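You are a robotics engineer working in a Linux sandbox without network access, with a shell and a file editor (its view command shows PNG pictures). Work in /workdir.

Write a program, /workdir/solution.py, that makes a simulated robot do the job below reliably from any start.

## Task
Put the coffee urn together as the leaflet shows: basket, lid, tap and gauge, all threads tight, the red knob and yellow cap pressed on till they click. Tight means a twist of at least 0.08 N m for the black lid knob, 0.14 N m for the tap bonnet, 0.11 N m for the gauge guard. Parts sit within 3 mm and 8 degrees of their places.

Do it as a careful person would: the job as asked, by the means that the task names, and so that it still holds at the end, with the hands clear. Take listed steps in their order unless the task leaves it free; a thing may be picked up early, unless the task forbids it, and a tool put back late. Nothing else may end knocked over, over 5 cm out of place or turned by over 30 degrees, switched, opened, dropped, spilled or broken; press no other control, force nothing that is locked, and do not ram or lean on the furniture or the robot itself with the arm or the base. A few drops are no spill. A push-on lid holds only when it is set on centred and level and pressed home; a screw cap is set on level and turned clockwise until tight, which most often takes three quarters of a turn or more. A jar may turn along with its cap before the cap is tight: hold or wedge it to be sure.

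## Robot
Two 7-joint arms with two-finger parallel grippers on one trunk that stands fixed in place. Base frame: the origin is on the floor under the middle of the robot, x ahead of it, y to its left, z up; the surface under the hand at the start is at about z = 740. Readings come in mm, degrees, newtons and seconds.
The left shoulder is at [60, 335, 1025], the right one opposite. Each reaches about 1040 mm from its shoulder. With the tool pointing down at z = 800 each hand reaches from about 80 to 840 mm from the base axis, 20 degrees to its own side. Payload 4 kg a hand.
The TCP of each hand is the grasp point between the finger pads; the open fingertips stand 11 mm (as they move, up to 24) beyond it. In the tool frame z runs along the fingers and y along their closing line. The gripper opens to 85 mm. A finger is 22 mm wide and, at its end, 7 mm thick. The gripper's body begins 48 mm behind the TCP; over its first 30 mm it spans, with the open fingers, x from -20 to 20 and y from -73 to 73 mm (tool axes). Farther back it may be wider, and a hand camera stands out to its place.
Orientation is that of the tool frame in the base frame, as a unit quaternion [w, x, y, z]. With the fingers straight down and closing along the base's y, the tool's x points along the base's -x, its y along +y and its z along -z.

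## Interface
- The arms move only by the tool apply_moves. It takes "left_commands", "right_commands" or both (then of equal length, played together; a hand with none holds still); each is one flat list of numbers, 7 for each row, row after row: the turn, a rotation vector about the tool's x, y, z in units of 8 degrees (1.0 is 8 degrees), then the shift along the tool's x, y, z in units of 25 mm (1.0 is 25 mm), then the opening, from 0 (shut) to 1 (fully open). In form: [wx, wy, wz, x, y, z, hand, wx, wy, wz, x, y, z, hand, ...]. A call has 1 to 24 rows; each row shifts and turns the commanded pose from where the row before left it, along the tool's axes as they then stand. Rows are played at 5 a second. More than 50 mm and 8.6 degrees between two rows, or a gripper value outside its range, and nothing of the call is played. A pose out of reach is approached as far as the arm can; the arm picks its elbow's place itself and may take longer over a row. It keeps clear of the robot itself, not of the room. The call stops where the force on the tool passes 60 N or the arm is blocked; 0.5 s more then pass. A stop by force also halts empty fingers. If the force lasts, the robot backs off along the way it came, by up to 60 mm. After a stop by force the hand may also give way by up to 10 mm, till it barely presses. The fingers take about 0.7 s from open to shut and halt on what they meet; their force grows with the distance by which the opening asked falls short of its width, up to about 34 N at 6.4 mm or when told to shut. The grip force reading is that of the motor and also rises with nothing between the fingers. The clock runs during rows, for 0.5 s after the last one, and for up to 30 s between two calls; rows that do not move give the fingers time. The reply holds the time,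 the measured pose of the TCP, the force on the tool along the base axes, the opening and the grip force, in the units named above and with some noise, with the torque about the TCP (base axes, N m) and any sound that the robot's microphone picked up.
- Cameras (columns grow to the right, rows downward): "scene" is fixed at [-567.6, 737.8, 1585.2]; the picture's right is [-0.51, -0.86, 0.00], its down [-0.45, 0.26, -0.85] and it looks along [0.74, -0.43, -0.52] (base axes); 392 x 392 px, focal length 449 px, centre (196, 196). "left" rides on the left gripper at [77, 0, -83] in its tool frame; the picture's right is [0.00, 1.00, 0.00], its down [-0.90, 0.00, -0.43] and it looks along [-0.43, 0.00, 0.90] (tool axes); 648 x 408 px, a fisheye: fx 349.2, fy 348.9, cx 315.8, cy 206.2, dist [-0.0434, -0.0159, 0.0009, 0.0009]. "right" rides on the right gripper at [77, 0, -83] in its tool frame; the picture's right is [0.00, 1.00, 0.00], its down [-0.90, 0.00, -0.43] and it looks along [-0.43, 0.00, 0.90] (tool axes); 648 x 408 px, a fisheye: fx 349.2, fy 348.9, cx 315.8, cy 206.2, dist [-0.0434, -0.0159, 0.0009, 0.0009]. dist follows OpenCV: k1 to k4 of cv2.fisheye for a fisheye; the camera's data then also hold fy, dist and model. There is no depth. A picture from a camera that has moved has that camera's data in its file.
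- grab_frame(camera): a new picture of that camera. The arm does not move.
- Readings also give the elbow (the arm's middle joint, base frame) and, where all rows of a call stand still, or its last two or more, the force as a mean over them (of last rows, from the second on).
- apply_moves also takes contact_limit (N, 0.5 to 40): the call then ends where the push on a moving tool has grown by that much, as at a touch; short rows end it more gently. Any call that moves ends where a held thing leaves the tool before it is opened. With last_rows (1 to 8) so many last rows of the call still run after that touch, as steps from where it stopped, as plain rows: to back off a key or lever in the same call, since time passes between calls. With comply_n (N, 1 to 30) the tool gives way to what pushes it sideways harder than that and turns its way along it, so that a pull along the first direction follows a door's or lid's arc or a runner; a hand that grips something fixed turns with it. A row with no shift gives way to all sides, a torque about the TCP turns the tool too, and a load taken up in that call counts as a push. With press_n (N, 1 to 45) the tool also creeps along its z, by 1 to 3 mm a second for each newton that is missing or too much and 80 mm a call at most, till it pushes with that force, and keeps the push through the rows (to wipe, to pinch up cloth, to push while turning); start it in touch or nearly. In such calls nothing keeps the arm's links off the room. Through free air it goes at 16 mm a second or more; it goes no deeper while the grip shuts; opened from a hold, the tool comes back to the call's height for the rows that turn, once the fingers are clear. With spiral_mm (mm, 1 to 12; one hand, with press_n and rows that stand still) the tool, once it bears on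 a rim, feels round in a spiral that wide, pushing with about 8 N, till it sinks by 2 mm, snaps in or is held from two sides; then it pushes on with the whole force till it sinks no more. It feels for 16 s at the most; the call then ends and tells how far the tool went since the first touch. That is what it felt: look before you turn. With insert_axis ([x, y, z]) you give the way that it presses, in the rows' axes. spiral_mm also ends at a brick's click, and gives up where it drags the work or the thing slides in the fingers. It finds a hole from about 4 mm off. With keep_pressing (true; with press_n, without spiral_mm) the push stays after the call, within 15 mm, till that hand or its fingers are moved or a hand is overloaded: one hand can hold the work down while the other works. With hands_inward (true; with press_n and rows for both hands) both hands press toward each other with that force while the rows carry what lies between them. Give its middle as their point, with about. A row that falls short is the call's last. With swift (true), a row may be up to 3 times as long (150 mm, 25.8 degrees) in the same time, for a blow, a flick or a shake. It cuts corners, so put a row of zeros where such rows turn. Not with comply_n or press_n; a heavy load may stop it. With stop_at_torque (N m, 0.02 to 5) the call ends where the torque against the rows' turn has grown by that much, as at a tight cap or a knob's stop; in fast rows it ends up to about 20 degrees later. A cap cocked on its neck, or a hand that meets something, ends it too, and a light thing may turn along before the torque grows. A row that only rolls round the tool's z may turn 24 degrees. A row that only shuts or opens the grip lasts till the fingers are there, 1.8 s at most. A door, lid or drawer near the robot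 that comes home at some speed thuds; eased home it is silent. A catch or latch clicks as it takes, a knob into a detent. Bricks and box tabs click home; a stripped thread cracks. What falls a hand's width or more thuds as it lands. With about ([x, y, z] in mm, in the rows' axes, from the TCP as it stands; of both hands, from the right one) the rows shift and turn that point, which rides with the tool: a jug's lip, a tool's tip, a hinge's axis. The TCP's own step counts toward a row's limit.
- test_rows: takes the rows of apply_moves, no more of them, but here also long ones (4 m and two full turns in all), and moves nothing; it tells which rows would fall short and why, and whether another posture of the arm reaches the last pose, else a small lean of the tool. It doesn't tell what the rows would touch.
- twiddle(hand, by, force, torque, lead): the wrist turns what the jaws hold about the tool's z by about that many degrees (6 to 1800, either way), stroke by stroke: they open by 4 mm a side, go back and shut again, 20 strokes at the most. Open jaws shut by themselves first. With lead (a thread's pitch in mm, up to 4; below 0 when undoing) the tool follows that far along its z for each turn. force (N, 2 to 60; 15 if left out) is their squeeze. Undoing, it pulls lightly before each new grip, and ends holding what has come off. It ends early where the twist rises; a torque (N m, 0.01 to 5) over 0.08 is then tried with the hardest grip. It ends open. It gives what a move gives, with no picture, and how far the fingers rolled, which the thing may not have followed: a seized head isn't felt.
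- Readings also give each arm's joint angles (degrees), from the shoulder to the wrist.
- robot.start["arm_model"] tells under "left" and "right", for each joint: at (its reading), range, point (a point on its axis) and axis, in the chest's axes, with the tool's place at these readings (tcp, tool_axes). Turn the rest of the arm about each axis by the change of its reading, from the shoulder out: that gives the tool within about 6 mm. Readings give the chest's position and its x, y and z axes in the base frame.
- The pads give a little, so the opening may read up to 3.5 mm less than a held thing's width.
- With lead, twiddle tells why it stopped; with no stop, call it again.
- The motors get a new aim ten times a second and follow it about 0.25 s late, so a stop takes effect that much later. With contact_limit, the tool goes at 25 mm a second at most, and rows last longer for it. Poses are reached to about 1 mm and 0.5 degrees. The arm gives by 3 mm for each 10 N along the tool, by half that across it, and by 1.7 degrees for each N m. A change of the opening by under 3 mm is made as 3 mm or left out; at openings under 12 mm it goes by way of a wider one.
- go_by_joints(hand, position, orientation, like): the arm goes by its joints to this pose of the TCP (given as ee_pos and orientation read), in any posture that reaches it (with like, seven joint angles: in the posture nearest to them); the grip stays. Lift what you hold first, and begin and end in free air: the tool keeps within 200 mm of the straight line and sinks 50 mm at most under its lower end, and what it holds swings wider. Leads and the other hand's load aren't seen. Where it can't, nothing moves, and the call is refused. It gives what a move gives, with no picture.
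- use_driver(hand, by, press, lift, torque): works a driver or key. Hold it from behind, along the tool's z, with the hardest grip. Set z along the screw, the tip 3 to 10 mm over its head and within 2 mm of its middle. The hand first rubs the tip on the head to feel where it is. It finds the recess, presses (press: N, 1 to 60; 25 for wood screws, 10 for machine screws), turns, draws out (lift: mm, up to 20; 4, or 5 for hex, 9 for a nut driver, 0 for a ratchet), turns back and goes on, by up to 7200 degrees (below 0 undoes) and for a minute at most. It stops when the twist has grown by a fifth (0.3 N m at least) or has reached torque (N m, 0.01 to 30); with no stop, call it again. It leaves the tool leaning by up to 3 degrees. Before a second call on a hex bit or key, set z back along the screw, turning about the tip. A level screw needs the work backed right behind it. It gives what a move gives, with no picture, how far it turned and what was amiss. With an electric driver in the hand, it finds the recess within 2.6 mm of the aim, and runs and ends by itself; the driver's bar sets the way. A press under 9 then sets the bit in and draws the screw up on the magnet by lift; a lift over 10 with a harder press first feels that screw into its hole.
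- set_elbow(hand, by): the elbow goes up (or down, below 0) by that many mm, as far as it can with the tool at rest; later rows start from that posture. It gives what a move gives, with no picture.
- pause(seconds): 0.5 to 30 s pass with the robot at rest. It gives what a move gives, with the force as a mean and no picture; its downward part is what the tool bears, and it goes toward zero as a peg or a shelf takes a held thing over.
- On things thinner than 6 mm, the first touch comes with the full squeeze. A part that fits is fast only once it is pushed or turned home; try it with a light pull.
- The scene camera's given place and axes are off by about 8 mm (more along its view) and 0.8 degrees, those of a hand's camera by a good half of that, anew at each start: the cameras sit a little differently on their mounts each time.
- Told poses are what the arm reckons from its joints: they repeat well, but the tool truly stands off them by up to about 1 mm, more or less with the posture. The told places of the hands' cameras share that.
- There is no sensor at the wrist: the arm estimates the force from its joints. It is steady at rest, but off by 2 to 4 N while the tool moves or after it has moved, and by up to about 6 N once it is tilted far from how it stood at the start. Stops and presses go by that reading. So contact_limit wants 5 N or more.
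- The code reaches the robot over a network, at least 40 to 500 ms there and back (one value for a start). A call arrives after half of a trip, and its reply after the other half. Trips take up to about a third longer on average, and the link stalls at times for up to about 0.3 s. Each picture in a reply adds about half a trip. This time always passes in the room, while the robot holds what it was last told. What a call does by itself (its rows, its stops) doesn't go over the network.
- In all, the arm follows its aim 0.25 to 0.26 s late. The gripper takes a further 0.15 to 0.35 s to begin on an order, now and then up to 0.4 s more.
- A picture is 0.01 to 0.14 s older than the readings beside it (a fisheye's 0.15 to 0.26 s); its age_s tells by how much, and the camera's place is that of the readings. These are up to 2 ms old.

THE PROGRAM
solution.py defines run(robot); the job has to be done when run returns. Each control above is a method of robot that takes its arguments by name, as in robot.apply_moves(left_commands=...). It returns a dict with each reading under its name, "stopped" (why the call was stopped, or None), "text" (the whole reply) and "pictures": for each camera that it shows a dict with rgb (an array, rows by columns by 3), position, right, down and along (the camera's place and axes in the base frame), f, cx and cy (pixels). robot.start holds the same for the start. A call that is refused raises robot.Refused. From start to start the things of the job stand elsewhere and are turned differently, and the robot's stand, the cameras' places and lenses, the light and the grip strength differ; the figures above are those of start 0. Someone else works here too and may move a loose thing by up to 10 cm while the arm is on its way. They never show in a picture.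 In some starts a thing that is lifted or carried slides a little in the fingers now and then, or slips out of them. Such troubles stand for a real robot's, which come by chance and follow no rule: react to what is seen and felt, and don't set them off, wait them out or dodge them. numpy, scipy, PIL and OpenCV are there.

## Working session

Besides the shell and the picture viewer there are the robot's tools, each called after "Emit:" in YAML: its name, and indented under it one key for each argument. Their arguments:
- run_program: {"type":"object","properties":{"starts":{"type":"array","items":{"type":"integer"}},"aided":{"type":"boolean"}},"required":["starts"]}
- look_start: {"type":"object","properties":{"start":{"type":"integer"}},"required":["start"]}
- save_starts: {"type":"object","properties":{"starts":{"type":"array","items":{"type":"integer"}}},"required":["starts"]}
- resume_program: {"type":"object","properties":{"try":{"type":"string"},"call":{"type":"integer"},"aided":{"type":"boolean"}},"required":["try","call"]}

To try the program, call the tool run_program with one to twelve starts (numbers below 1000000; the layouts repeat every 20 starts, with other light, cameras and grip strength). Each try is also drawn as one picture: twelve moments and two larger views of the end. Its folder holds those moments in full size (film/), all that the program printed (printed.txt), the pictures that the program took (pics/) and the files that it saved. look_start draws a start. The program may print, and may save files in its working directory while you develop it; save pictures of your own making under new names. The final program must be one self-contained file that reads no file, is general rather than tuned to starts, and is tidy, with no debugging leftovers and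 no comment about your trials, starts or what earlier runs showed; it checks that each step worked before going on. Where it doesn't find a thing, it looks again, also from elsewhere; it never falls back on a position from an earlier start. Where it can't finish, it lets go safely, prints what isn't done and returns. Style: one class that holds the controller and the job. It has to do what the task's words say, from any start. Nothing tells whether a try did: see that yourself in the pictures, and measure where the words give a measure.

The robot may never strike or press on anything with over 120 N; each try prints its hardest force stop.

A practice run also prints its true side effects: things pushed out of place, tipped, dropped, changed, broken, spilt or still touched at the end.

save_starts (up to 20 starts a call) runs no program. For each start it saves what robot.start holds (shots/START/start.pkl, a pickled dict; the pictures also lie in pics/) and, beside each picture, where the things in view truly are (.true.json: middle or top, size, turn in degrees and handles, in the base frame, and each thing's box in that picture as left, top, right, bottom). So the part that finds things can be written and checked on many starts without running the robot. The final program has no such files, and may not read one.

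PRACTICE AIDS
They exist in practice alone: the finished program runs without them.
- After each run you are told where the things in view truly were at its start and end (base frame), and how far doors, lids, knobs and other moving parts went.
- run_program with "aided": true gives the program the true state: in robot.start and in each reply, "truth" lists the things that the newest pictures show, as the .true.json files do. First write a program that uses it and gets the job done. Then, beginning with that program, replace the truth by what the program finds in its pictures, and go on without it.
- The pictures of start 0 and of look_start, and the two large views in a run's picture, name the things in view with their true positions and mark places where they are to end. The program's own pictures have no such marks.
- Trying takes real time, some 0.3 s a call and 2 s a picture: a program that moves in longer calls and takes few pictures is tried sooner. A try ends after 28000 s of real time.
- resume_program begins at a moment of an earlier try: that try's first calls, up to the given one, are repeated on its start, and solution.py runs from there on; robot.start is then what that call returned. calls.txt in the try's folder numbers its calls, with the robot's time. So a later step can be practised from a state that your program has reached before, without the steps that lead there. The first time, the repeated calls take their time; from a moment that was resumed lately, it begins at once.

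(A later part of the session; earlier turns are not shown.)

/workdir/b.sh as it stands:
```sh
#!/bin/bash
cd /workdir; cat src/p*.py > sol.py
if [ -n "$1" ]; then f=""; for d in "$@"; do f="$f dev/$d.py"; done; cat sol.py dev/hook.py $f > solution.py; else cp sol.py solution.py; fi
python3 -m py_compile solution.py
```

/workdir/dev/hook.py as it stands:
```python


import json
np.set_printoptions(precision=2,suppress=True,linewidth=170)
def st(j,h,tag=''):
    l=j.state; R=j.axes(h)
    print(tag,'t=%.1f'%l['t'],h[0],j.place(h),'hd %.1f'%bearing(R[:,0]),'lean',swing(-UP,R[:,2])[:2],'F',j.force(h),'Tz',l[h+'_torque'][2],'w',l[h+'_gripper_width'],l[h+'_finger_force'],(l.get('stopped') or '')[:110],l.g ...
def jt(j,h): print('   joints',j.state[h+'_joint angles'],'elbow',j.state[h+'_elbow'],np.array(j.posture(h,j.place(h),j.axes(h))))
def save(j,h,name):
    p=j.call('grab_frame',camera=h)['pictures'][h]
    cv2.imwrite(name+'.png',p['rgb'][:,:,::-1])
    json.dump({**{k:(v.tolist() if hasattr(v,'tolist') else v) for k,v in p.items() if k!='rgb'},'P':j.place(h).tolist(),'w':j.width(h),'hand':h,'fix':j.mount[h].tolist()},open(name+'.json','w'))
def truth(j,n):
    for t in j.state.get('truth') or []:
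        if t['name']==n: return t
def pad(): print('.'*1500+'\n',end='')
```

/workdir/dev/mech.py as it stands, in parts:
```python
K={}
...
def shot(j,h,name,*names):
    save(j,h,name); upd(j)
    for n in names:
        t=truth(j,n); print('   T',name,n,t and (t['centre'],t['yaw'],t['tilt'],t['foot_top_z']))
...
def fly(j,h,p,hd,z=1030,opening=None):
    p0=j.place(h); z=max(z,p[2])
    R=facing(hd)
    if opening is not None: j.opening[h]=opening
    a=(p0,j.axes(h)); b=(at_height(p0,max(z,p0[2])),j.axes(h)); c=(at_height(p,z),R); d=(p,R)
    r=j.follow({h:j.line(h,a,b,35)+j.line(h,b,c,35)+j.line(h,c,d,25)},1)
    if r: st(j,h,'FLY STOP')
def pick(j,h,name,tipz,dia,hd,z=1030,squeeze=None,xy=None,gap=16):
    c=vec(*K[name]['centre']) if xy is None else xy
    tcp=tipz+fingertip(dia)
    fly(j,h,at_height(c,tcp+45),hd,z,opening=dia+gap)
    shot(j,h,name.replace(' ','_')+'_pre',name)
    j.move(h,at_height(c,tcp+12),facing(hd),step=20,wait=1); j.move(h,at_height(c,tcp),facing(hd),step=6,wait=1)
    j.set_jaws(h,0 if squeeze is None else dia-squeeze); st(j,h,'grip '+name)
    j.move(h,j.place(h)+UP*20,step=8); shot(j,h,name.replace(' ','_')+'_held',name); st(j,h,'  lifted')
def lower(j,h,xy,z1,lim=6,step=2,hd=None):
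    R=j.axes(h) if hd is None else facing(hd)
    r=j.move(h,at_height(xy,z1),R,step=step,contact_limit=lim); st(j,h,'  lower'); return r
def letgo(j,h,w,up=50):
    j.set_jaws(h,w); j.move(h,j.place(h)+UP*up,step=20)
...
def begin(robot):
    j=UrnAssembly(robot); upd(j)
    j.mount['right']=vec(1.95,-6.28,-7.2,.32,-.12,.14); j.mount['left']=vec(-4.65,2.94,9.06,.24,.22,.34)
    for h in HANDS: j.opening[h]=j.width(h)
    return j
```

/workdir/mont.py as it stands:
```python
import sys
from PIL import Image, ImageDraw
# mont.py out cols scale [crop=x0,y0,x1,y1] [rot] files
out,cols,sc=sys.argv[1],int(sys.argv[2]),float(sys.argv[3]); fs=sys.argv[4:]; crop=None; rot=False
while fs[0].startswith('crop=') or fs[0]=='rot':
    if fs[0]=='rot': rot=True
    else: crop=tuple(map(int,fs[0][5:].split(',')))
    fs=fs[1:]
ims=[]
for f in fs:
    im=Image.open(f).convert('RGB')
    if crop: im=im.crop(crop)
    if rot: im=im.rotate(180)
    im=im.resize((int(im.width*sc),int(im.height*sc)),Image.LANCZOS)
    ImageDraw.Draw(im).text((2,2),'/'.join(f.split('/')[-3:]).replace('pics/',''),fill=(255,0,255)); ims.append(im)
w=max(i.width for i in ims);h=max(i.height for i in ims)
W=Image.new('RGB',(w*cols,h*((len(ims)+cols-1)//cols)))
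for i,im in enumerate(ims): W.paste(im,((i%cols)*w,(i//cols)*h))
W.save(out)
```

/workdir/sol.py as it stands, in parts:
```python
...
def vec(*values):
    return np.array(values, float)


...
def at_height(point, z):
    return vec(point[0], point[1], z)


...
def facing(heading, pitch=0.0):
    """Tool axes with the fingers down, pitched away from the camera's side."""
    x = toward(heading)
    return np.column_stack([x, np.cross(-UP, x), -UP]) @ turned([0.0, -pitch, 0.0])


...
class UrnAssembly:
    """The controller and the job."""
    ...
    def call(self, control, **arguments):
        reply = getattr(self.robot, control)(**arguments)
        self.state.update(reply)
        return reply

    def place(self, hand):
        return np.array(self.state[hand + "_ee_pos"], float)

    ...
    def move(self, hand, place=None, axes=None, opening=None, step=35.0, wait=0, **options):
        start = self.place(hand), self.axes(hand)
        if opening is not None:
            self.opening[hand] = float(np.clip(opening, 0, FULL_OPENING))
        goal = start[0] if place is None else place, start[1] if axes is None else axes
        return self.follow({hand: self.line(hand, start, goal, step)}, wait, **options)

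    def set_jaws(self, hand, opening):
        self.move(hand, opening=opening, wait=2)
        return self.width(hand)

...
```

Emit:
resume_program:
  try: "010_start1"
  call: 120
  aided: true

```text
start 1: the program ran to its end; ended at 253 s after 14 calls; force stops 0; side effects: none; picture: runs/011_start1/film.png
truly, at the start (base frame, mm): coffee urn body middle [567.0, -45.0, 847.0], turned -100.0 degrees; pump tube middle [655.0, 190.0, 827.0], turned -89.0 degrees; wide basket spring middle [525.0, -241.0, 756.0], turned -90.0 degrees; coffee basket middle [475.0, 211.0, 769.0], turned -89.0 degrees; mesh filter middle [467.0, 355.0, 756.0], turned -89.0 degrees; water spreader middle [615.0, -276.0, 753.0], turned -90.0 degrees; urn lid middle [650.0, 322.0, 766.0], turned -13.0 degrees; seat cup middle [415.0, -241.0, 754.0], turned -90.0 degrees; tap stem middle [415.0, -306.0, 776.0], turned -90.0 degrees; narrow tap spring middle [459.0, -526.0, 750.0], turned -123.0 degrees; gauge seal middle [439.0, -398.0, 749.0], turned -156.0 degrees; gauge tube middle [640.0, -381.0, 807.0], turned -90.0 degrees; black lid knob middle [556.0, -458.0, 759.0], turned 20.0 degrees; tap bonnet middle [490.0, -301.0, 756.0], turned -90.0 degrees; red tap knob middle [485.0, -366.0, 760.0], turned -90.0 degrees; gauge guard middle [613.0, -437.0, 810.0], turned -172.0 degrees
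truly, at the end (base frame, mm): coffee urn body middle [487.0, -7.0, 847.0], turned -103.0 degrees; pump tube middle [521.0, -15.0, 868.0], turned -88.0 degrees; coffee basket middle [521.0, -15.0, 911.0], turned -87.0 degrees; mesh filter middle [521.0, -15.0, 901.0], turned -89.0 degrees; water spreader middle [521.0, -15.0, 943.0], turned -90.0 degrees; urn lid middle [1020.0, -262.0, 780.0], turned 128.0 degrees; seat cup middle [415.0, -241.0, 754.0], turned -90.0 degrees; tap stem middle [415.0, -306.0, 776.0], turned -90.0 degrees; narrow tap spring middle [459.0, -526.0, 750.0], turned -123.0 degrees; gauge seal middle [439.0, -398.0, 749.0], turned -156.0 degrees; gauge tube middle [640.0, -381.0, 807.0], turned -90.0 degrees; black lid knob middle [1016.0, -246.0, 759.0], turned -12.0 degrees; tap bonnet middle [490.0, -301.0, 756.0], turned -90.0 degrees; red tap knob middle [485.0, -366.0, 760.0], turned -90.0 degrees; gauge guard middle [613.0, -437.0, 810.0], turned -172.0 degrees; gauge cap middle [522.0, -531.0, 750.0], turned 8.0 degrees
s: [449.2, 289.6, 1049.9]
left_orientation: [-0.001, 1.0, -0.001, -0.002]
left_force: [-1.5, 1.6, 0.4]
left_mean force: [-1.59, 1.61, 0.34]
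left_torque: [-0.34, -0.28, -0.07]
left_gripper_width: 39.9
left_finger_force: 0.1
left_joint angles: [19.9, 12.0, 17.6, 92.7, -3.6, 76.1, -1.7]
left_elbow: [146.1, 304.9, 1435.9]
right_ee_pos: [520.6, -17.3, 1018.2]
right_orientation: [0.002, 1.0, -0.018, 0.005]
right_force: [-1.3, -2.4, 2.6]
right_mean force: [-1.35, -2.38, 2.53]
right_torque: [0.31, -0.08, 0.11]
right_gripper_width: 0.0
right_finger_force: 28.1
right_joint angles: [65
['stopped', 'text', 't', 'left_ee_pos', 'left_orientation', 'left_force', 'left_mean force', 'left_torque', 'left_gripper_width', 'left_finger_force', 'left_joint angles', 'left_elbow', 'right_ee_pos', 'right_orientation', 'right_force', 'right_mean force', 'right_torque', 'right_gripper_width', 'right_finger_force', 'right_joint angles', 'right_elbow', 'chest position', 'chest axes', 'heard', 'fingers rolled', 'strokes', 'truth', 'pictures']
   T t0 black lid knob ([1016.0, -246.0, 759.0], -12.0, 142, [734.0, 785.0])
   T t0 urn lid ([1020.0, -262.0, 780.0], 128.0, 142, [703.0, 857.0])
tw t=252.5 r [ 520.6  -17.3 1018.2] hd -2.1 lean [-0.24 -0.57] F [-1.3 -2.4  2.5] Tz 0.11 w 0.0 28.2 the jaws are shut, and hold nothing 
t: 252.5
left_ee_pos: [449.2, 289.6, 1049.9]
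left_orientation: [-0.001, 1.0, -0.001, -0.002]
left_force: [-1.6, 1.6, 0.3]
left_mean force: [-1.59, 1.63, 0.33]
left_torque: [-0.34, -0.29, -0.08]
left_gripper_width: 39.9
left_finger_force: 0.1
left_joint angles: [19.9, 12.0, 17.6, 92.7, -3.6, 76.1, -1.7]
left_elbow: [146.1, 304.9, 1435.9]
right_ee_pos: [520.6, -17.3, 1018.2]
right_orientation: [0.002, 1.0, -0.018, 0.005]
right_force: [-1.3, -2.4, 2.5]
right_mean force: [-1.38, -2.39, 2.53]
right_torque: [0.32, -0.08, 0.11]
right_gripper_width: 0.0
right_finger_force: 28.2
right_joint angles: [65
['stopped', 'text', 't', 'left_ee_pos', 'left_orientation', 'left_force', 'left_mean force', 'left_torque', 'left_gripper_width', 'left_finger_force', 'left_joint angles', 'left_elbow', 'right_ee_pos', 'right_orientation', 'right_force', 'right_mean force', 'right_torque', 'right_gripper_width', 'right_finger_force', 'right_joint angles', 'right_elbow', 'chest position', 'chest axes', 'fingers rolled', 'strokes', 'truth', 'pictures']
   T t1 black lid knob ([1016.0, -246.0, 759.0], -12.0, 142, [734.0, 785.0])
   T t1 urn lid ([1020.0, -262.0, 780.0], 128.0, 142, [703.0, 857.0])
```

```bash
cd /workdir/runs/011_start1 && cut -c1-400 printed.txt | head -24; tail -1 calls.txt
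```

```text
   joints [45.0, 36.2, 22.2, 61.3, -13.0, 84.6, -25.6] elbow [241.0, -157.0, 1362.8] [638.65  83.8  -34.81]
roll t=222.7 r [ 520.8  -15.5 1015.6] hd -48.2 lean [ 0.42 -0.19] F [-1.8  1.   6.1] Tz 0.01 w 33.6 34.2  
     t: 222.7
left_ee_pos: [449.1, 289.6, 1050.0]
left_orientation: [-0.001, 1.0, -0.001, -0.002]
left_force: [-2.5, 0.7, 0.8]
left_torque: [-0.28, -0.52, -0.04]
left_gripper_width: 39.9
left_finger_force: 0.0
left_joint angles: [19.9, 12.0, 17.7, 92.6, -3.6, 76.2, -1.7]
left_elbow: [146.1, 304.9, 1435.9]
right_ee_pos: [520.8, -15.5, 1015.6]
right_orientation: [-0.004, 0.913, -0.408, 0.0]
right_force: 
   T k0 black lid knob ([520.0, -15.0, 994.0], -32.0, 0, [980.0, 1008.0])
   T k0 urn lid ([520.0, -15.0, 967.0], -14.0, 0, [946.0, 989.0])
roll t=226.1 r [ 521.1  -15.5 1015.4] hd -96.2 lean [ 0.06 -0.41] F [-1.8  0.4  4.8] Tz -0.11 w 33.6 34.5  
     t: 226.1
left_ee_pos: [449.1, 289.6, 1050.0]
left_orientation: [-0.001, 1.0, -0.001, -0.002]
left_force: [-2.7, 0.7, 0.7]
left_torque: [-0.29, -0.54, -0.04]
left_gripper_width: 39.9
left_finger_force: 0.0
134 252.6 s grab_frame
```

```bash
cd /workdir/runs/011_start1 && grep -v '^left_\|^right_\|^ *t: \|^chest' printed.txt | cut -c1-330; tail -15 calls.txt;  python3 ../../mont.py ../../tmp/a.png 3 0.9 rot ../010_start1/{black_lid_knob_held,knob_over,knob_down}.png k0.png k4.png t0.png
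```

```text
   joints [45.0, 36.2, 22.2, 61.3, -13.0, 84.6, -25.6] elbow [241.0, -157.0, 1362.8] [638.65  83.8  -34.81]
roll t=222.7 r [ 520.8  -15.5 1015.6] hd -48.2 lean [ 0.42 -0.19] F [-1.8  1.   6.1] Tz 0.01 w 33.6 34.2  
   T k0 black lid knob ([520.0, -15.0, 994.0], -32.0, 0, [980.0, 1008.0])
   T k0 urn lid ([520.0, -15.0, 967.0], -14.0, 0, [946.0, 989.0])
roll t=226.1 r [ 521.1  -15.5 1015.4] hd -96.2 lean [ 0.06 -0.41] F [-1.8  0.4  4.8] Tz -0.11 w 33.6 34.5  
   T k1 black lid knob ([520.0, -16.0, 994.0], -80.0, 0, [980.0, 1008.0])
   T k1 urn lid ([520.0, -16.0, 967.0], -14.0, 0, [946.0, 989.0])
roll t=227.6 r [ 521.3  -15.5 1015.4] hd -109.6 lean [ 0.08 -0.51] F [1.8 1.1 1. ] Tz 0.08 w 33.6 34.4 stopped in row 2 (right hand): the torque grew by the amount asked; the commanded pose is now the measured one 
   T k2 black lid knob ([520.0, -16.0, 994.0], -94.0, 0, [980.0, 1008.0])
   T k2 urn lid ([520.0, -16.0, 967.0], -14.0, 0, [946.0, 989.0])
roll t=229.7 r [ 522.1  -15.7 1015.1] hd -157.7 lean [-0.23 -0.63] F [ 1.5 -0.8  4.5] Tz -0.04 w 33.6 34.1  
   T k3 black lid knob ([521.0, -16.0, 994.0], -142.0, 0, [980.0, 1008.0])
   T k3 urn lid ([521.0, -16.0, 967.0], -14.0, 0, [946.0, 989.0])
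roll t=231.4 r [ 520.2  -16.5 1020.3] hd 177.8 lean [ 0.22 -0.23] F [ 0.5  0.8 -2.3] Tz -0.12 w 32.9 32.1  
   T k4 black lid knob ([529.0, -17.0, 1018.0], -171.0, 6, [1002.0, 1034.0])
   T k4 urn lid ([532.0, -17.0, 992.0], -13.0, 6, [961.0, 1023.0])
   joints [65.2, 63.9, 105.8, 63.3, -72.1, 114.4, -176.5] elbow [231.9, 10.0, 1204.1] [635.76  82.95 143.17]
tw t=250.1 r [ 520.6  -17.3 1018.2] hd -2.1 lean [-0.24 -0.57] F [-1.3 -2.4  2.6] Tz 0.11 w 0.0 28.1 the grip shut on nothing 
['stopped', 'text', 't', 'left_ee_pos', 'left_orientation', 'left_force', 'left_mean force', 'left_torque', 'left_gripper_width', 'left_finger_force', 'left_joint angles', 'left_elbow', 'right_ee_pos', 'right_orientation', 'right_force', 'right_mean force', 'right_torque', 'right_gripper_width', 'right_finger_force', 'right_join
   T t0 black lid knob ([1016.0, -246.0, 759.0], -12.0, 142, [734.0, 785.0])
   T t0 urn lid ([1020.0, -262.0, 780.0], 128.0, 142, [703.0, 857.0])
tw t=252.5 r [ 520.6  -17.3 1018.2] hd -2.1 lean [-0.24 -0.57] F [-1.3 -2.4  2.5] Tz 0.11 w 0.0 28.2 the jaws are shut, and hold nothing 
['stopped', 'text', 't', 'left_ee_pos', 'left_orientation', 'left_force', 'left_mean force', 'left_torque', 'left_gripper_width', 'left_finger_force', 'left_joint angles', 'left_elbow', 'right_ee_pos', 'right_orientation', 'right_force', 'right_mean force', 'right_torque', 'right_gripper_width', 'right_finger_force', 'right_join
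   T t1 black lid knob ([1016.0, -246.0, 759.0], -12.0, 142, [734.0, 785.0])
   T t1 urn lid ([1020.0, -262.0, 780.0], 128.0, 142, [703.0, 857.0])
120 220.7 s grab_frame
121 222.7 s apply_moves
122 222.8 s grab_frame
123 226.1 s apply_moves
124 226.2 s grab_frame
125 227.6 s apply_moves
126 227.7 s grab_frame
127 229.7 s apply_moves
128 229.8 s grab_frame
129 231.4 s apply_moves
130 231.6 s grab_frame
131 250.1 s twiddle
132 250.2 s grab_frame
133 252.5 s twiddle
134 252.6 s grab_frame
```

View /workdir/tmp/a.png

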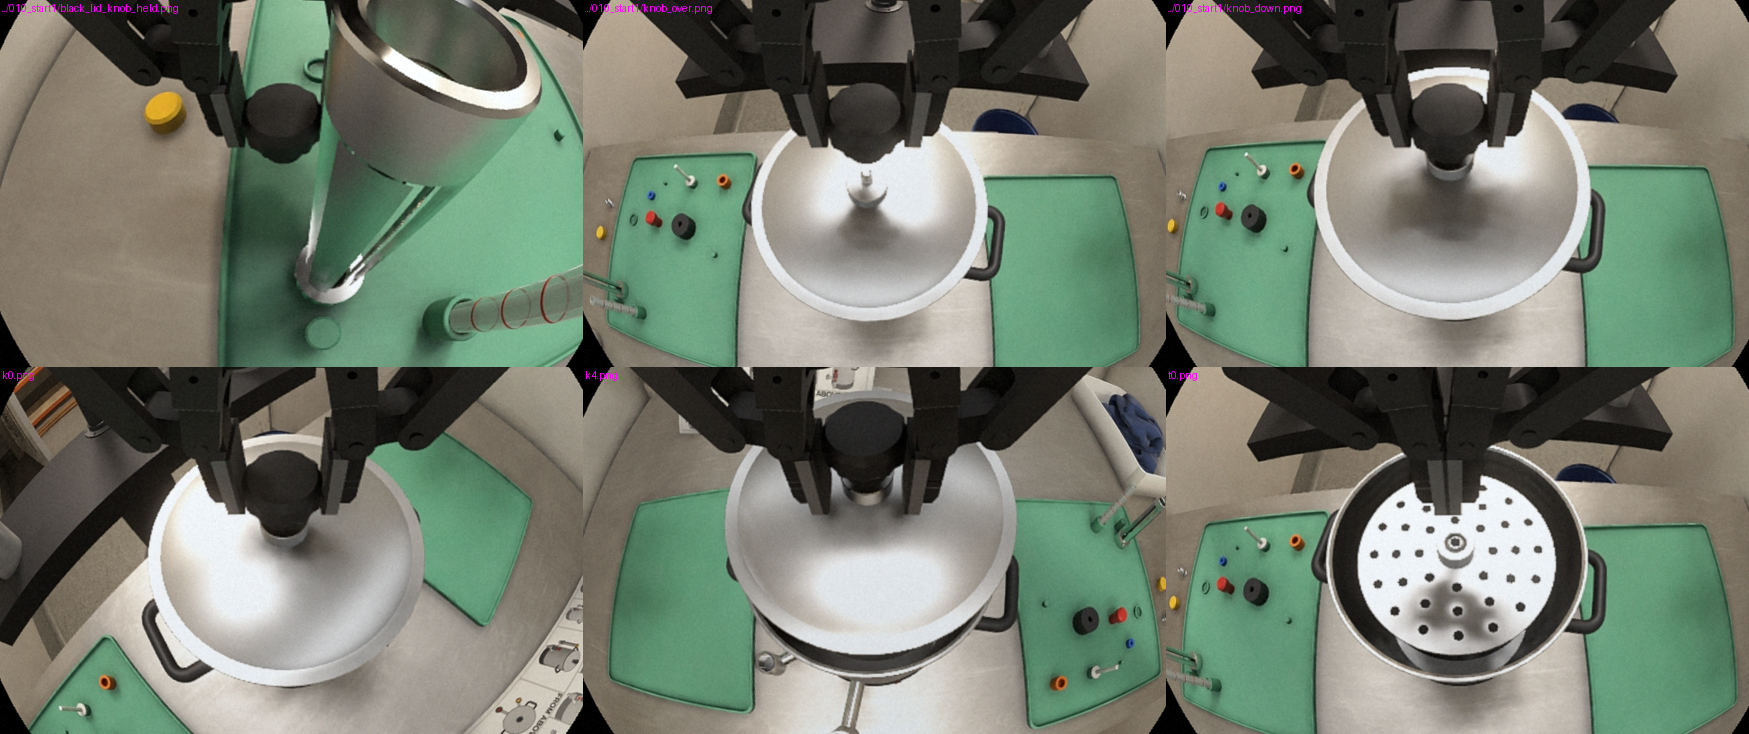

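```bash
cd /workdir && cat >> dev/mech.py <<'E'
def tw(j,h,name,*names,**o):
    r=j.call('twiddle',hand=h,**o); st(j,h,'tw'); print('   ',{k:r[k] for k in r if not k.startswith(('left_','right_','chest','text','truth','pictures'))}); shot(j,h,name,*names)
def roll(j,h,deg,per=12,**o):
    n=int(np.ceil(abs(deg)/per))
    r=j.call('apply_moves',**{h+'_commands':[0,0,deg/n/8,0,0,0,j.opening[h]/85]*n},**o); st(j,h,'roll')
E
sed -i "s/l.get('sound') or ''/(j.last or {}).get('heard') or ''/" dev/hook.py
cat >> dev/hook.py <<'E'
_call=UrnAssembly.call
def _c(self,control,**a):
    r=_call(self,control,**a)
    if control!='grab_frame': self.last=r
    if r.get('heard'): print('      HEARD',r['heard'],'t',r['t'])
    return r
UrnAssembly.call=_c; UrnAssembly.last=None
E
cat > dev/e8.py <<'E'
def run(robot):
    j=begin(robot); j.opening['right']=0; h='right'
    for k in range(5):
        tw(j,h,'t%d'%k,'black lid knob','urn lid',by=270,force=25,torque=.13,lead=1.25); jt(j,h)
E
./b.sh mech e8
```

```text
(no output)
```

Emit:
resume_program:
  try: "010_start1"
  call: 120
  aided: true

```text
start 1: the program ran to its end; ended at 351 s after 10 calls; force stops 0; side effects: cu knob is still touched; picture: runs/012_start1/film.png
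truly, at the start (base frame, mm): coffee urn body middle [567.0, -45.0, 847.0], turned -100.0 degrees; pump tube middle [655.0, 190.0, 827.0], turned -89.0 degrees; wide basket spring middle [525.0, -241.0, 756.0], turned -90.0 degrees; coffee basket middle [475.0, 211.0, 769.0], turned -89.0 degrees; mesh filter middle [467.0, 355.0, 756.0], turned -89.0 degrees; water spreader middle [615.0, -276.0, 753.0], turned -90.0 degrees; urn lid middle [650.0, 322.0, 766.0], turned -13.0 degrees; seat cup middle [415.0, -241.0, 754.0], turned -90.0 degrees; tap stem middle [415.0, -306.0, 776.0], turned -90.0 degrees; narrow tap spring middle [459.0, -526.0, 750.0], turned -123.0 degrees; gauge seal middle [439.0, -398.0, 749.0], turned -156.0 degrees; gauge tube middle [640.0, -381.0, 807.0], turned -90.0 degrees; black lid knob middle [556.0, -458.0, 759.0], turned 20.0 degrees; tap bonnet middle [490.0, -301.0, 756.0], turned -90.0 degrees; red tap knob middle [485.0, -366.0, 760.0], turned -90.0 degrees; gauge guard middle [613.0, -437.0, 810.0], turned -172.0 degrees
truly, at the end (base frame, mm): coffee urn body middle [487.0, -7.0, 847.0], turned -103.0 degrees; urn lid middle [520.0, -14.0, 967.0], turned -33.0 degrees; tap stem middle [415.0, -306.0, 776.0], turned -90.0 degrees; narrow tap spring middle [459.0, -526.0, 750.0], turned -123.0 degrees; gauge seal middle [439.0, -398.0, 749.0], turned -156.0 degrees; gauge tube middle [640.0, -381.0, 807.0], turned -90.0 degrees; black lid knob middle [520.0, -14.0, 991.0], turned -129.0 degrees; tap bonnet middle [490.0, -301.0, 756.0], turned -90.0 degrees; red tap knob middle [485.0, -366.0, 760.0], turned -90.0 degrees; gauge guard middle [613.0, -437.0, 810.0], turned -172.0 degrees; gauge cap middle [522.0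, -531.0, 750.0], turned 8.0 degrees; urn lid tray middle [563.0, 281.0, 746.0], turned -89.0 degrees; urn tap tray middle [525.0, -341.0, 755.0], turned -90.0 degrees
tw t=242.7 r [ 520.6  -15.9 1022.6] hd -90.0 lean [-0.16 -0.16] F [-0.6  0.3  1.3] Tz -0.1 w 49.3 0.0  
    {'stopped': None, 't': 242.7, 'fingers rolled': 270.0, 'strokes': 3}
   T t0 black lid knob ([520.0, -15.0, 994.0], 103.0, 0, [980.0, 1008.0])
   T t0 urn lid ([520.0, -15.0, 967.0], -15.0, 0, [946.0, 989.0])
   joints [48.3, 36.9, 28.9, 61.5, -16.8, 85.3, -113.0] elbow [234.0, -143.9, 1359.0] [ 638.78   83.89 -124.86]
tw t=275.3 r [ 521.2  -15.6 1022.8] hd -0.6 lean [0.34 0.23] F [ 0.2  0.6 -0.2] Tz 0.0 w 50.4 0.1  
    {'stopped': None, 't': 275.3, 'fingers rolled': 270.0, 'strokes': 3}
   T t1 black lid knob ([520.0, -15.0, 993.0], -168.0, 0, [979.0, 1007.0])
   T t1 urn lid ([520.0, -15.0, 967.0], -19.0, 0, [946.0, 989.0])
   joints [36.0, 35.7, 4.4, 60.6, -3.1, 83.9, -32.7] elbow [261.9, -190.1, 1366.1] [639.61  84.06 -35.01]
tw t=297.4 r [ 521.5  -15.4 1023.1] hd -90.6 lean [ 0.32 -0.33] F [1.7 1.8 0.3] Tz 0.01 w 50.4 0.1  
    {'stopped': None, 't': 297.4, 'fingers rolled': 270.0, 'strokes': 3}
   T t2 black lid knob ([521.0, -15.0, 992.0], -78.0, 0, [978.0, 1006.0])
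   T t2 urn lid ([521.0, -15.0, 967.0], -21.0, 0, [946.0, 989.0])
   joints [45.2, 36.1, 22.5, 61.6, -13.2, 84.2, -115.9] elbow [240.1, -157.2, 1363.8] [ 637.97   83.42 -125.3 ]
tw t=329.0 r [ 521.1  -15.1 1023.4] hd -0.5 lean [0.92 0.23] F [-2.3  1.3  1.1] Tz -0.13 w 50.4 0.1  
    {'stopped': None, 't': 329.0, 'fingers rolled': 270.0, 'strokes': 3}
   T t3 black lid knob ([521.0, -14.0, 992.0], 12.0, 0, [978.0, 1006.0])
   T t3 urn lid ([521.0, -14.0, 967.0], -27.0, 0, [946.0, 989.0])
   joints [33.9, 35.4, 0.4, 60.9, -1.1, 83.3, -33.9] elbow [265.0, -198.0, 1367.8] [638.52  83.64 -34.63]
tw t=350.7 r [ 523.6  -18.9 1029.3] hd 39.8 lean [1.22 0.68] F [-0.2 -0.5  1.5] Tz -0.01 w 0.0 28.3 the grip shut on nothing 
    {'stopped': 'the grip shut on nothing', 't': 350.7, 'fingers rolled': 140.0, 'strokes': 2}
   T t4 black lid knob ([520.0, -14.0, 991.0], -129.0, 0, [977.0, 1005.0])
   T t4 urn lid ([520.0, -14.0, 967.0], -33.0, 0, [946.0, 989.0])
   joints [28.5, 36.0, -9.2, 59.4, 4.0, 84.7, 3.4] elbow [278.9, -217.0, 1366.1] [642.33  85.01   6.37]
```

```bash
cd /workdir/runs/012_start1 && cut -c1-300 printed.txt | head -9; tail -1 calls.txt
```

```text
tw t=242.7 r [ 520.6  -15.9 1022.6] hd -90.0 lean [-0.16 -0.16] F [-0.6  0.3  1.3] Tz -0.1 w 49.3 0.0  
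    {'stopped': None, 't': 242.7, 'fingers rolled': 270.0, 'strokes': 3}
   T t0 black lid knob ([520.0, -15.0, 994.0], 103.0, 0, [980.0, 1008.0])
   T t0 urn lid ([520.0, -15.0, 967.0], -15.0, 0, [946.0, 989.0])
   joints [48.3, 36.9, 28.9, 61.5, -16.8, 85.3, -113.0] elbow [234.0, -143.9, 1359.0] [ 638.78   83.89 -124.86]
tw t=275.3 r [ 521.2  -15.6 1022.8] hd -0.6 lean [0.34 0.23] F [ 0.2  0.6 -0.2] Tz 0.0 w 50.4 0.1  
    {'stopped': None, 't': 275.3, 'fingers rolled': 270.0, 'strokes': 3}
   T t1 black lid knob ([520.0, -15.0, 993.0], -168.0, 0, [979.0, 1007.0])
   T t1 urn lid ([520.0, -15.0, 967.0], -19.0, 0, [946.0, 989.0])
130 350.8 s grab_frame
```

```bash
cd /workdir
cat > dev/e8.py <<'E'
def run(robot):
    j=begin(robot); j.opening['right']=0; h='right'; c=j.place(h); tot=0
    for k in range(7):
        j.set_jaws(h,46); j.move(h,at_height(c,1015.5-.6*k),facing(140),wait=1); j.set_jaws(h,0); st(j,h,'grip')
        out=[]
        for i in range(10):
            r=j.call('apply_moves',right_commands=[0,0,1.5,0,0,0,0]*2,press_n=8,stop_at_torque=.6); tot+=24
            out.append('%.2f%s'%(r['right_torque'][2],'S' if r['stopped'] else ''))
        print(tot,' '.join(out)); st(j,h); shot(j,h,'t%d'%k,'black lid knob','urn lid')
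E
./b.sh mech e8
```

```text
(no output)
```

Emit:
resume_program:
  try: "010_start1"
  call: 120
  aided: true

```text
start 1: the program ran to its end; ended at 388 s after 104 calls; force stops 0; side effects: cu knob is still touched; picture: runs/013_start1/film.png
truly, at the start (base frame, mm): coffee urn body middle [567.0, -45.0, 847.0], turned -100.0 degrees; pump tube middle [655.0, 190.0, 827.0], turned -89.0 degrees; wide basket spring middle [525.0, -241.0, 756.0], turned -90.0 degrees; coffee basket middle [475.0, 211.0, 769.0], turned -89.0 degrees; mesh filter middle [467.0, 355.0, 756.0], turned -89.0 degrees; water spreader middle [615.0, -276.0, 753.0], turned -90.0 degrees; urn lid middle [650.0, 322.0, 766.0], turned -13.0 degrees; seat cup middle [415.0, -241.0, 754.0], turned -90.0 degrees; tap stem middle [415.0, -306.0, 776.0], turned -90.0 degrees; narrow tap spring middle [459.0, -526.0, 750.0], turned -123.0 degrees; gauge seal middle [439.0, -398.0, 749.0], turned -156.0 degrees; gauge tube middle [640.0, -381.0, 807.0], turned -90.0 degrees; black lid knob middle [556.0, -458.0, 759.0], turned 20.0 degrees; tap bonnet middle [490.0, -301.0, 756.0], turned -90.0 degrees; red tap knob middle [485.0, -366.0, 760.0], turned -90.0 degrees; gauge guard middle [613.0, -437.0, 810.0], turned -172.0 degrees
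truly, at the end (base frame, mm): coffee urn body middle [487.0, -7.0, 847.0], turned -104.0 degrees; urn lid middle [520.0, -15.0, 967.0], turned 109.0 degrees; seat cup middle [415.0, -241.0, 754.0], turned -90.0 degrees; tap stem middle [415.0, -306.0, 776.0], turned -90.0 degrees; gauge tube middle [640.0, -381.0, 807.0], turned -90.0 degrees; black lid knob middle [520.0, -15.0, 991.0], turned 134.0 degrees; tap bonnet middle [490.0, -301.0, 756.0], turned -90.0 degrees; red tap knob middle [485.0, -366.0, 760.0], turned -90.0 degrees; gauge guard middle [613.0, -437.0, 810.0], turned -172.0 degrees; gauge cap middle [522.0, -531.0, 750.0], turned 8.0 degrees; urn lid tray middle [563.0, 281.0, 746.0], turned -89.0 degrees; urn tap tray middle [525.0, -341.0, 755.0], turned -90.0 degrees
0 urn lid ([520.0, -14.0, 967.0], -14.0, 0, [946.0, 989.0])
grip t=253.1 r [ 520.4  -15.2 1010.4] hd 139.9 lean [-0.11  0.04] F [0.5 0.9 0.5] Tz 0.0 w 33.6 35.1  
480 -0.14 -0.08 -0.10 0.02 -0.04 -0.16 0.05 -0.05 0.03 -0.03
 t=265.7 r [ 520.6  -15.1 1009.7] hd -100.0 lean [ 0.22 -0.26] F [1.3 2.9 7.7] Tz -0.03 w 33.6 35.1  
   T t1 black lid knob ([520.0, -15.0, 993.0], -107.0, 0, [979.0, 1007.0])
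   T t1 urn lid ([520.0, -15.0, 967.0], -14.0, 0, [946.0, 989.0])
grip t=277.5 r [ 520.6  -15.5 1007.7] hd 140.1 lean [-0.28  0.22] F [-0.9  0.6  1. ] Tz -0.08 w 33.6 35.2  
720 -0.05 -0.20 -0.02 -0.09 0.00 -0.04 -0.03 0.02 0.06 -0.04
 t=290.2 r [ 520.9  -15.2 1006.9] hd -100.0 lean [ 0.06 -0.25] F [2.  0.3 8.4] Tz -0.04 w 33.6 35.2  
   T t2 black lid knob ([520.0, -15.0, 992.0], 13.0, 0, [978.0, 1006.0])
   T t2 urn lid ([520.0, -15.0, 967.0], -14.0, 0, [946.0, 989.0])
grip t=302.0 r [ 520.4  -15.8 1007.7] hd 139.9 lean [-0.13  0.66] F [ 0.1  0.7 -0.4] Tz -0.09 w 33.6 35.1  
960 0.02 -0.12 -0.13 0.07 -0.15 0.12 -0.01 -0.09 -0.10 -0.04
 t=314.6 r [ 521.3  -16.  1007.1] hd -99.8 lean [ 0.13 -0.34] F [-2.8  1.1  6.7] Tz -0.04 w 33.2 34.9  
   T t3 black lid knob ([520.0, -15.0, 992.0], 133.0, 0, [977.0, 1006.0])
   T t3 urn lid ([520.0, -15.0, 967.0], -14.0, 0, [946.0, 989.0])
grip t=326.2 r [ 520.4  -15.8 1008.8] hd 139.9 lean [-0.48  1.03] F [0.5 1.7 1.3] Tz -0.02 w 33.6 34.7  
1200 -0.21 -0.04 0.02 0.10 0.09 0.32 0.17 0.22 -0.06 0.15
 t=338.9 r [ 521.4  -15.4 1008.2] hd -99.7 lean [0.09 0.07] F [1.3 0.1 6.5] Tz 0.15 w 33.6 34.4  
   T t4 black lid knob ([520.0, -14.0, 991.0], -107.0, 0, [977.0, 1005.0])
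   T t4 urn lid ([520.0, -14.0, 967.0], -133.0, 0, [946.0, 989.0])
grip t=350.8 r [ 521.4  -15.6 1005.8] hd 139.5 lean [-0.22  1.06] F [ 0.9  0.5 -0.9] Tz 0.0 w 33.6 34.7  
1440 0.22 0.23 0.19 0.30 0.17 0.23 0.30 0.16 0.22 0.07
 t=363.4 r [ 521.1  -14.1 1005.9] hd -100.1 lean [-0.06  0.25] F [-0.7  0.5  7.9] Tz 0.07 w 33.6 34.7  
   T t5 black lid knob ([520.0, -14.0, 991.0], 14.0, 0, [977.0, 1005.0])
   T t5 urn lid ([520.0, -14.0, 967.0], -12.0, 0, [946.0, 989.0])
grip t=375.0 r [ 521.3  -15.9 1006.8] hd 139.9 lean [-0.37  0.99] F [0.5 0.4 2.3] Tz -0.07 w 33.2 34.6  
1680 0.14 0.03 0.10 0.15 0.10 0.17 0.06 0.21 0.20 0.25
 t=387.8 r [ 521.2  -14.6 1007. ] hd -99.9 lean [ 0.24 -0.1 ] F [-0.2  1.   6.6] Tz 0.25 w 33.2 34.9  
   T t6 black lid knob ([520.0, -15.0, 991.0], 134.0, 0, [977.0, 1005.0])
   T t6 urn lid ([520.0, -15.0, 967.0], 109.0, 0, [946.0, 989.0])
```

```bash
cd /workdir/runs/013_start1 && cut -c1-200 printed.txt | head -14; tail -1 calls.txt
```

```text
grip t=228.7 r [ 520.8  -15.6 1015.6] hd 140.2 lean [ 0.11 -0.04] F [0.2 0.7 1.4] Tz 0.03 w 33.6 34.9  
240 0.00 0.05 -0.10 -0.08 -0.06 -0.04 -0.10 0.03 -0.03 -0.14
 t=241.3 r [ 520.6  -16.2 1014.7] hd -100.0 lean [ 0.24 -0.1 ] F [-2.3  0.8  8.4] Tz -0.14 w 33.6 35.2  
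   T t0 black lid knob ([520.0, -14.0, 994.0], 133.0, 0, [979.0, 1008.0])
   T t0 urn lid ([520.0, -14.0, 967.0], -14.0, 0, [946.0, 989.0])
grip t=253.1 r [ 520.4  -15.2 1010.4] hd 139.9 lean [-0.11  0.04] F [0.5 0.9 0.5] Tz 0.0 w 33.6 35.1  
480 -0.14 -0.08 -0.10 0.02 -0.04 -0.16 0.05 -0.05 0.03 -0.03
 t=265.7 r [ 520.6  -15.1 1009.7] hd -100.0 lean [ 0.22 -0.26] F [1.3 2.9 7.7] Tz -0.03 w 33.6 35.1  
   T t1 black lid knob ([520.0, -15.0, 993.0], -107.0, 0, [979.0, 1007.0])
   T t1 urn lid ([520.0, -15.0, 967.0], -14.0, 0, [946.0, 989.0])
grip t=277.5 r [ 520.6  -15.5 1007.7] hd 140.1 lean [-0.28  0.22] F [-0.9  0.6  1. ] Tz -0.08 w 33.6 35.2  
720 -0.05 -0.20 -0.02 -0.09 0.00 -0.04 -0.03 0.02 0.06 -0.04
 t=290.2 r [ 520.9  -15.2 1006.9] hd -100.0 lean [ 0.06 -0.25] F [2.  0.3 8.4] Tz -0.04 w 33.6 35.2  
   T t2 black lid knob ([520.0, -15.0, 992.0], 13.0, 0, [978.0, 1006.0])
224 387.9 s grab_frame
```

```bash
cd /workdir
cat > dev/e9.py <<'E'
def run(robot):
    j=begin(robot); h='right'; tap=vec(391.5,16.3,0); H=166
    K.update({'seat cup':{'centre':[415,-241,0]},'tap stem':{'centre':[415,-306,0]},'narrow tap spring':{'centre':[459,-526,0]},'tap bonnet':{'centre':[490,-301,0]}})
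    letgo(j,h,50,40)
    fly(j,h,at_height(tap,900),H,1060); shot(j,h,'tap0')
    pick(j,h,'seat cup',756,19,90,squeeze=2,z=960)
    fly(j,h,at_height(tap,900),H,960); shot(j,h,'cup_over','seat cup')
    lower(j,h,tap,860); shot(j,h,'cup_down','seat cup')
    letgo(j,h,30,30); shot(j,h,'cup_done','seat cup')
    pick(j,h,'tap stem',785,7,90,z=960)
    fly(j,h,at_height(tap,925),H,960); shot(j,h,'stem_over','tap stem')
    lower(j,h,tap,865); shot(j,h,'stem_down','tap stem','seat cup')
    lower(j,h,tap,865,lim=20); shot(j,h,'stem_down2','tap stem','seat cup')
    letgo(j,h,22,40); shot(j,h,'stem_done','tap stem','seat cup')
    pick(j,h,'narrow tap spring',749,14,90,squeeze=2,z=960)
    fly(j,h,at_height(tap,935),H,960); shot(j,h,'nspring_over','tap stem','narrow tap spring')
    lower(j,h,tap,868); shot(j,h,'nspring_down','tap stem','narrow tap spring')
    letgo(j,h,26,50); shot(j,h,'nspring_done','tap stem','narrow tap spring')
    pick(j,h,'tap bonnet',753,36,90,z=960)
    fly(j,h,at_height(tap,935),H,960); shot(j,h,'bonnet_over','tap stem','tap bonnet')
    lower(j,h,tap,860); shot(j,h,'bonnet_down','tap stem','tap bonnet','narrow tap spring')
E
./b.sh mech e9
```

```text
(no output)
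```

Emit:
resume_program:
  try: "013_start1"
  call: 224
  aided: true

```text
start 1: the program ran to its end; ended at 512 s after 66 calls; force stops 0; side effects: cu bonnet is still touched; picture: runs/014_start1/film.png
truly, at the start (base frame, mm): coffee urn body middle [567.0, -45.0, 847.0], turned -100.0 degrees; pump tube middle [655.0, 190.0, 827.0], turned -89.0 degrees; wide basket spring middle [525.0, -241.0, 756.0], turned -90.0 degrees; coffee basket middle [475.0, 211.0, 769.0], turned -89.0 degrees; mesh filter middle [467.0, 355.0, 756.0], turned -89.0 degrees; water spreader middle [615.0, -276.0, 753.0], turned -90.0 degrees; urn lid middle [650.0, 322.0, 766.0], turned -13.0 degrees; seat cup middle [415.0, -241.0, 754.0], turned -90.0 degrees; tap stem middle [415.0, -306.0, 776.0], turned -90.0 degrees; narrow tap spring middle [459.0, -526.0, 750.0], turned -123.0 degrees; gauge seal middle [439.0, -398.0, 749.0], turned -156.0 degrees; gauge tube middle [640.0, -381.0, 807.0], turned -90.0 degrees; black lid knob middle [556.0, -458.0, 759.0], turned 20.0 degrees; tap bonnet middle [490.0, -301.0, 756.0], turned -90.0 degrees; red tap knob middle [485.0, -366.0, 760.0], turned -90.0 degrees; gauge guard middle [613.0, -437.0, 810.0], turned -172.0 degrees
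truly, at the end (base frame, mm): coffee urn body middle [487.0, -7.0, 847.0], turned -103.0 degrees; urn lid middle [522.0, -15.0, 967.0], turned 106.0 degrees; seat cup middle [449.0, -75.0, 749.0], turned 20.0 degrees; tap stem middle [390.0, 15.0, 843.0], turned -16.0 degrees; gauge seal middle [439.0, -398.0, 749.0], turned -156.0 degrees; gauge tube middle [640.0, -381.0, 807.0], turned -90.0 degrees; black lid knob middle [522.0, -15.0, 991.0], turned 132.0 degrees; tap bonnet middle [390.0, 15.0, 853.0], turned -20.0 degrees; red tap knob middle [485.0, -366.0, 760.0], turned -90.0 degrees; gauge guard middle [613.0, -437.0, 810.0], turned -172.0 degrees; gauge cap middle [522.0, -531.0, 750.0], turned 8.0 degrees; urn lid tray middle [563.0, 281.0, 746.0], turned -89.0 degrees; urn tap tray middle [525.0, -341.0, 755.0], turned -90.0 degrees
0], 20.0, 0, [740.0, 758.0])
  lower t=457.2 r [391.1  17.  875.9] hd 165.8 lean [-0.13 -0.1 ] F [1.  0.8 2.6] Tz 0.24 w 5.9 32.7 stopped in row 15 (right hand): the force on the tool changed by as much as was asked; the commanded pose now  
   T stem_down2 tap stem ([391.0, 17.0, 843.0], -14.0, 0, [812.0, 874.0])
   T stem_down2 seat cup ([449.0, -75.0, 749.0], 20.0, 0, [740.0, 758.0])
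   T stem_done tap stem ([391.0, 17.0, 843.0], -14.0, 0, [812.0, 874.0])
   T stem_done seat cup ([449.0, -75.0, 749.0], 20.0, 0, [740.0, 758.0])
   T narrow_tap_spring_pre narrow tap spring ([459.0, -526.0, 750.0], -123.0, 0, [740.0, 760.0])
grip narrow tap spring t=470.9 r [ 458.9 -525.7  772.9] hd 89.8 lean [-0.16  0.16] F [0.8 1.7 0.3] Tz -0.03 w 13.3 3.8  
   T narrow_tap_spring_held narrow tap spring ([459.0, -527.0, 770.0], -122.0, 0, [760.0, 780.0])
  lifted t=472.1 r [ 458.9 -526.2  792.9] hd 89.8 lean [-0.16  0.16] F [-0.8  1.8 -0.5] Tz -0.25 w 13.3 3.4  
   T nspring_over tap stem ([391.0, 17.0, 843.0], -14.0, 0, [812.0, 874.0])
   T nspring_over narrow tap spring ([392.0, 15.0, 915.0], -46.0, 0, [905.0, 925.0])
  lower t=486.1 r [391.4  15.8 868. ] hd 166.2 lean [0.14 0.21] F [-0.9 -0.8  2.4] Tz 0.02 w 13.3 3.9  
   T nspring_down tap stem ([392.0, 16.0, 843.0], -13.0, 4, [812.0, 875.0])
   T nspring_down narrow tap spring ([392.0, 16.0, 845.0], -45.0, 0, [835.0, 855.0])
   T nspring_done tap stem ([390.0, 17.0, 843.0], -13.0, 0, [812.0, 874.0])
   T nspring_done narrow tap spring ([390.0, 16.0, 837.0], -42.0, 0, [827.0, 847.0])
   T tap_bonnet_pre tap bonnet ([490.0, -301.0, 756.0], -90.0, 0, [745.0, 768.0])
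grip tap bonnet t=498.4 r [ 490.6 -301.8  776.5] hd 90.2 lean [-0.4  -0.24] F [0.6 1.4 1.7] Tz -0.06 w 36.0 34.3  
   T tap_bonnet_held tap bonnet ([489.0, -301.0, 776.0], -90.0, 0, [765.0, 788.0])
  lifted t=499.6 r [ 490.4 -300.7  795.9] hd 90.1 lean [-0.32 -0.16] F [-0.4  0.8 -1.1] Tz -0.1 w 36.0 35.1  
   T bonnet_over tap stem ([390.0, 17.0, 843.0], -13.0, 0, [812.0, 874.0])
   T bonnet_over tap bonnet ([390.0, 15.0, 916.0], -14.0, 0, [904.0, 928.0])
  lower t=512.0 r [390.7  15.2 872.7] hd 165.6 lean [ 0.23 -0.03] F [-1.8  0.6  1. ] Tz 0.14 w 35.7 34.4 stopped in row 9 (right hand): the force on the tool changed by as much as was asked; the commanded pose now l 
   T bonnet_down tap stem ([390.0, 15.0, 843.0], -16.0, 0, [812.0, 874.0])
   T bonnet_down tap bonnet ([390.0, 15.0, 853.0], -20.0, 0, [841.0, 864.0])
   T bonnet_down narrow tap spring None
```

```bash
cd /workdir/runs/014_start1 && cut -c1-170 printed.txt | head -22; tail -1 calls.txt; python3 ../../mont.py ../../tmp/a.png 5 1.2 rot crop=170,100,470,408 tap0.png cup_over.png cup_down.png cup_done.png stem_over.png stem_down2.png stem_done.png nspring_over.png nspring_done.png bonnet_over.png bonnet_down.png seat_cup_pre.png tap_stem_pre.png narrow_tap_spring_pre.png tap_bonnet_pre.png
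```

```text
   T seat_cup_pre seat cup ([415.0, -241.0, 754.0], -90.0, 0, [745.0, 763.0])
grip seat cup t=410.5 r [ 415.2 -240.7  780.1] hd 90.2 lean [-0.08 -0.24] F [1.4 0.1 1.9] Tz 0.07 w 17.5 1.6  
   T seat_cup_held seat cup ([415.0, -241.0, 774.0], -90.0, 0, [765.0, 783.0])
  lifted t=411.8 r [ 415.4 -240.8  800.4] hd 90.2 lean [-0.08 -0.24] F [-0.6  1.   1.1] Tz -0.18 w 17.1 1.3  
FLY STOP t=413.9 r [ 411.6 -195.3  959.4] hd 103.3 lean [-0.16 -0.02] F [ 1.2 -0.5  0.8] Tz 0.08 w 17.1 1.9 stopped in row 7 (right hand): the held thing left the tool; t
   T cup_over seat cup ([411.0, -195.0, 933.0], -77.0, 0, [924.0, 942.0])
  lower t=431.9 r [395.  -63.2 901.3] hd 103.3 lean [ 0.29 -0.37] F [ 0.4 -0.6  2.6] Tz -0.03 w 17.1 1.5 stopped in row 4 (right hand): the force on the tool changed by a
   T cup_down seat cup ([394.0, -64.0, 875.0], -77.0, 0, [866.0, 884.0])
      HEARD thud t 433.7
   T cup_done seat cup ([449.0, -75.0, 749.0], 20.0, 0, [740.0, 758.0])
   T tap_stem_pre tap stem ([415.0, -306.0, 776.0], -90.0, 0, [745.0, 807.0])
grip tap stem t=443.1 r [ 415.1 -305.7  808.8] hd 89.8 lean [-0.16  0.  ] F [ 1.3 -0.4 -0.2] Tz -0.01 w 5.9 32.6  
   T tap_stem_held tap stem ([414.0, -306.0, 797.0], -90.0, 0, [766.0, 828.0])
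  lifted t=444.4 r [ 415.  -305.9  829.8] hd 89.8 lean [-0.24  0.08] F [ 0.1 -0.4  0.2] Tz -0.18 w 5.9 33.1  
   T stem_over tap stem ([391.0, 16.0, 891.0], -14.0, 0, [860.0, 922.0])
  lower t=452.9 r [391.2  16.8 894.2] hd 165.9 lean [-0.13 -0.1 ] F [-0.7  2.3  1.8] Tz -0.04 w 5.9 33.2 stopped in row 17 (right hand): the force on the tool changed by 
   T stem_down tap stem ([391.0, 17.0, 861.0], -14.0, 0, [830.0, 892.0])
   T stem_down seat cup ([449.0, -75.0, 749.0], 20.0, 0, [740.0, 758.0])
  lower t=457.2 r [391.1  17.  875.9] hd 165.8 lean [-0.13 -0.1 ] F [1.  0.8 2.6] Tz 0.24 w 5.9 32.7 stopped in row 15 (right hand): the force on the tool changed by as m
   T stem_down2 tap stem ([391.0, 17.0, 843.0], -14.0, 0, [812.0, 874.0])
   T stem_down2 seat cup ([449.0, -75.0, 749.0], 20.0, 0, [740.0, 758.0])
   T stem_done tap stem ([391.0, 17.0, 843.0], -14.0, 0, [812.0, 874.0])
290 512.2 s grab_frame
```

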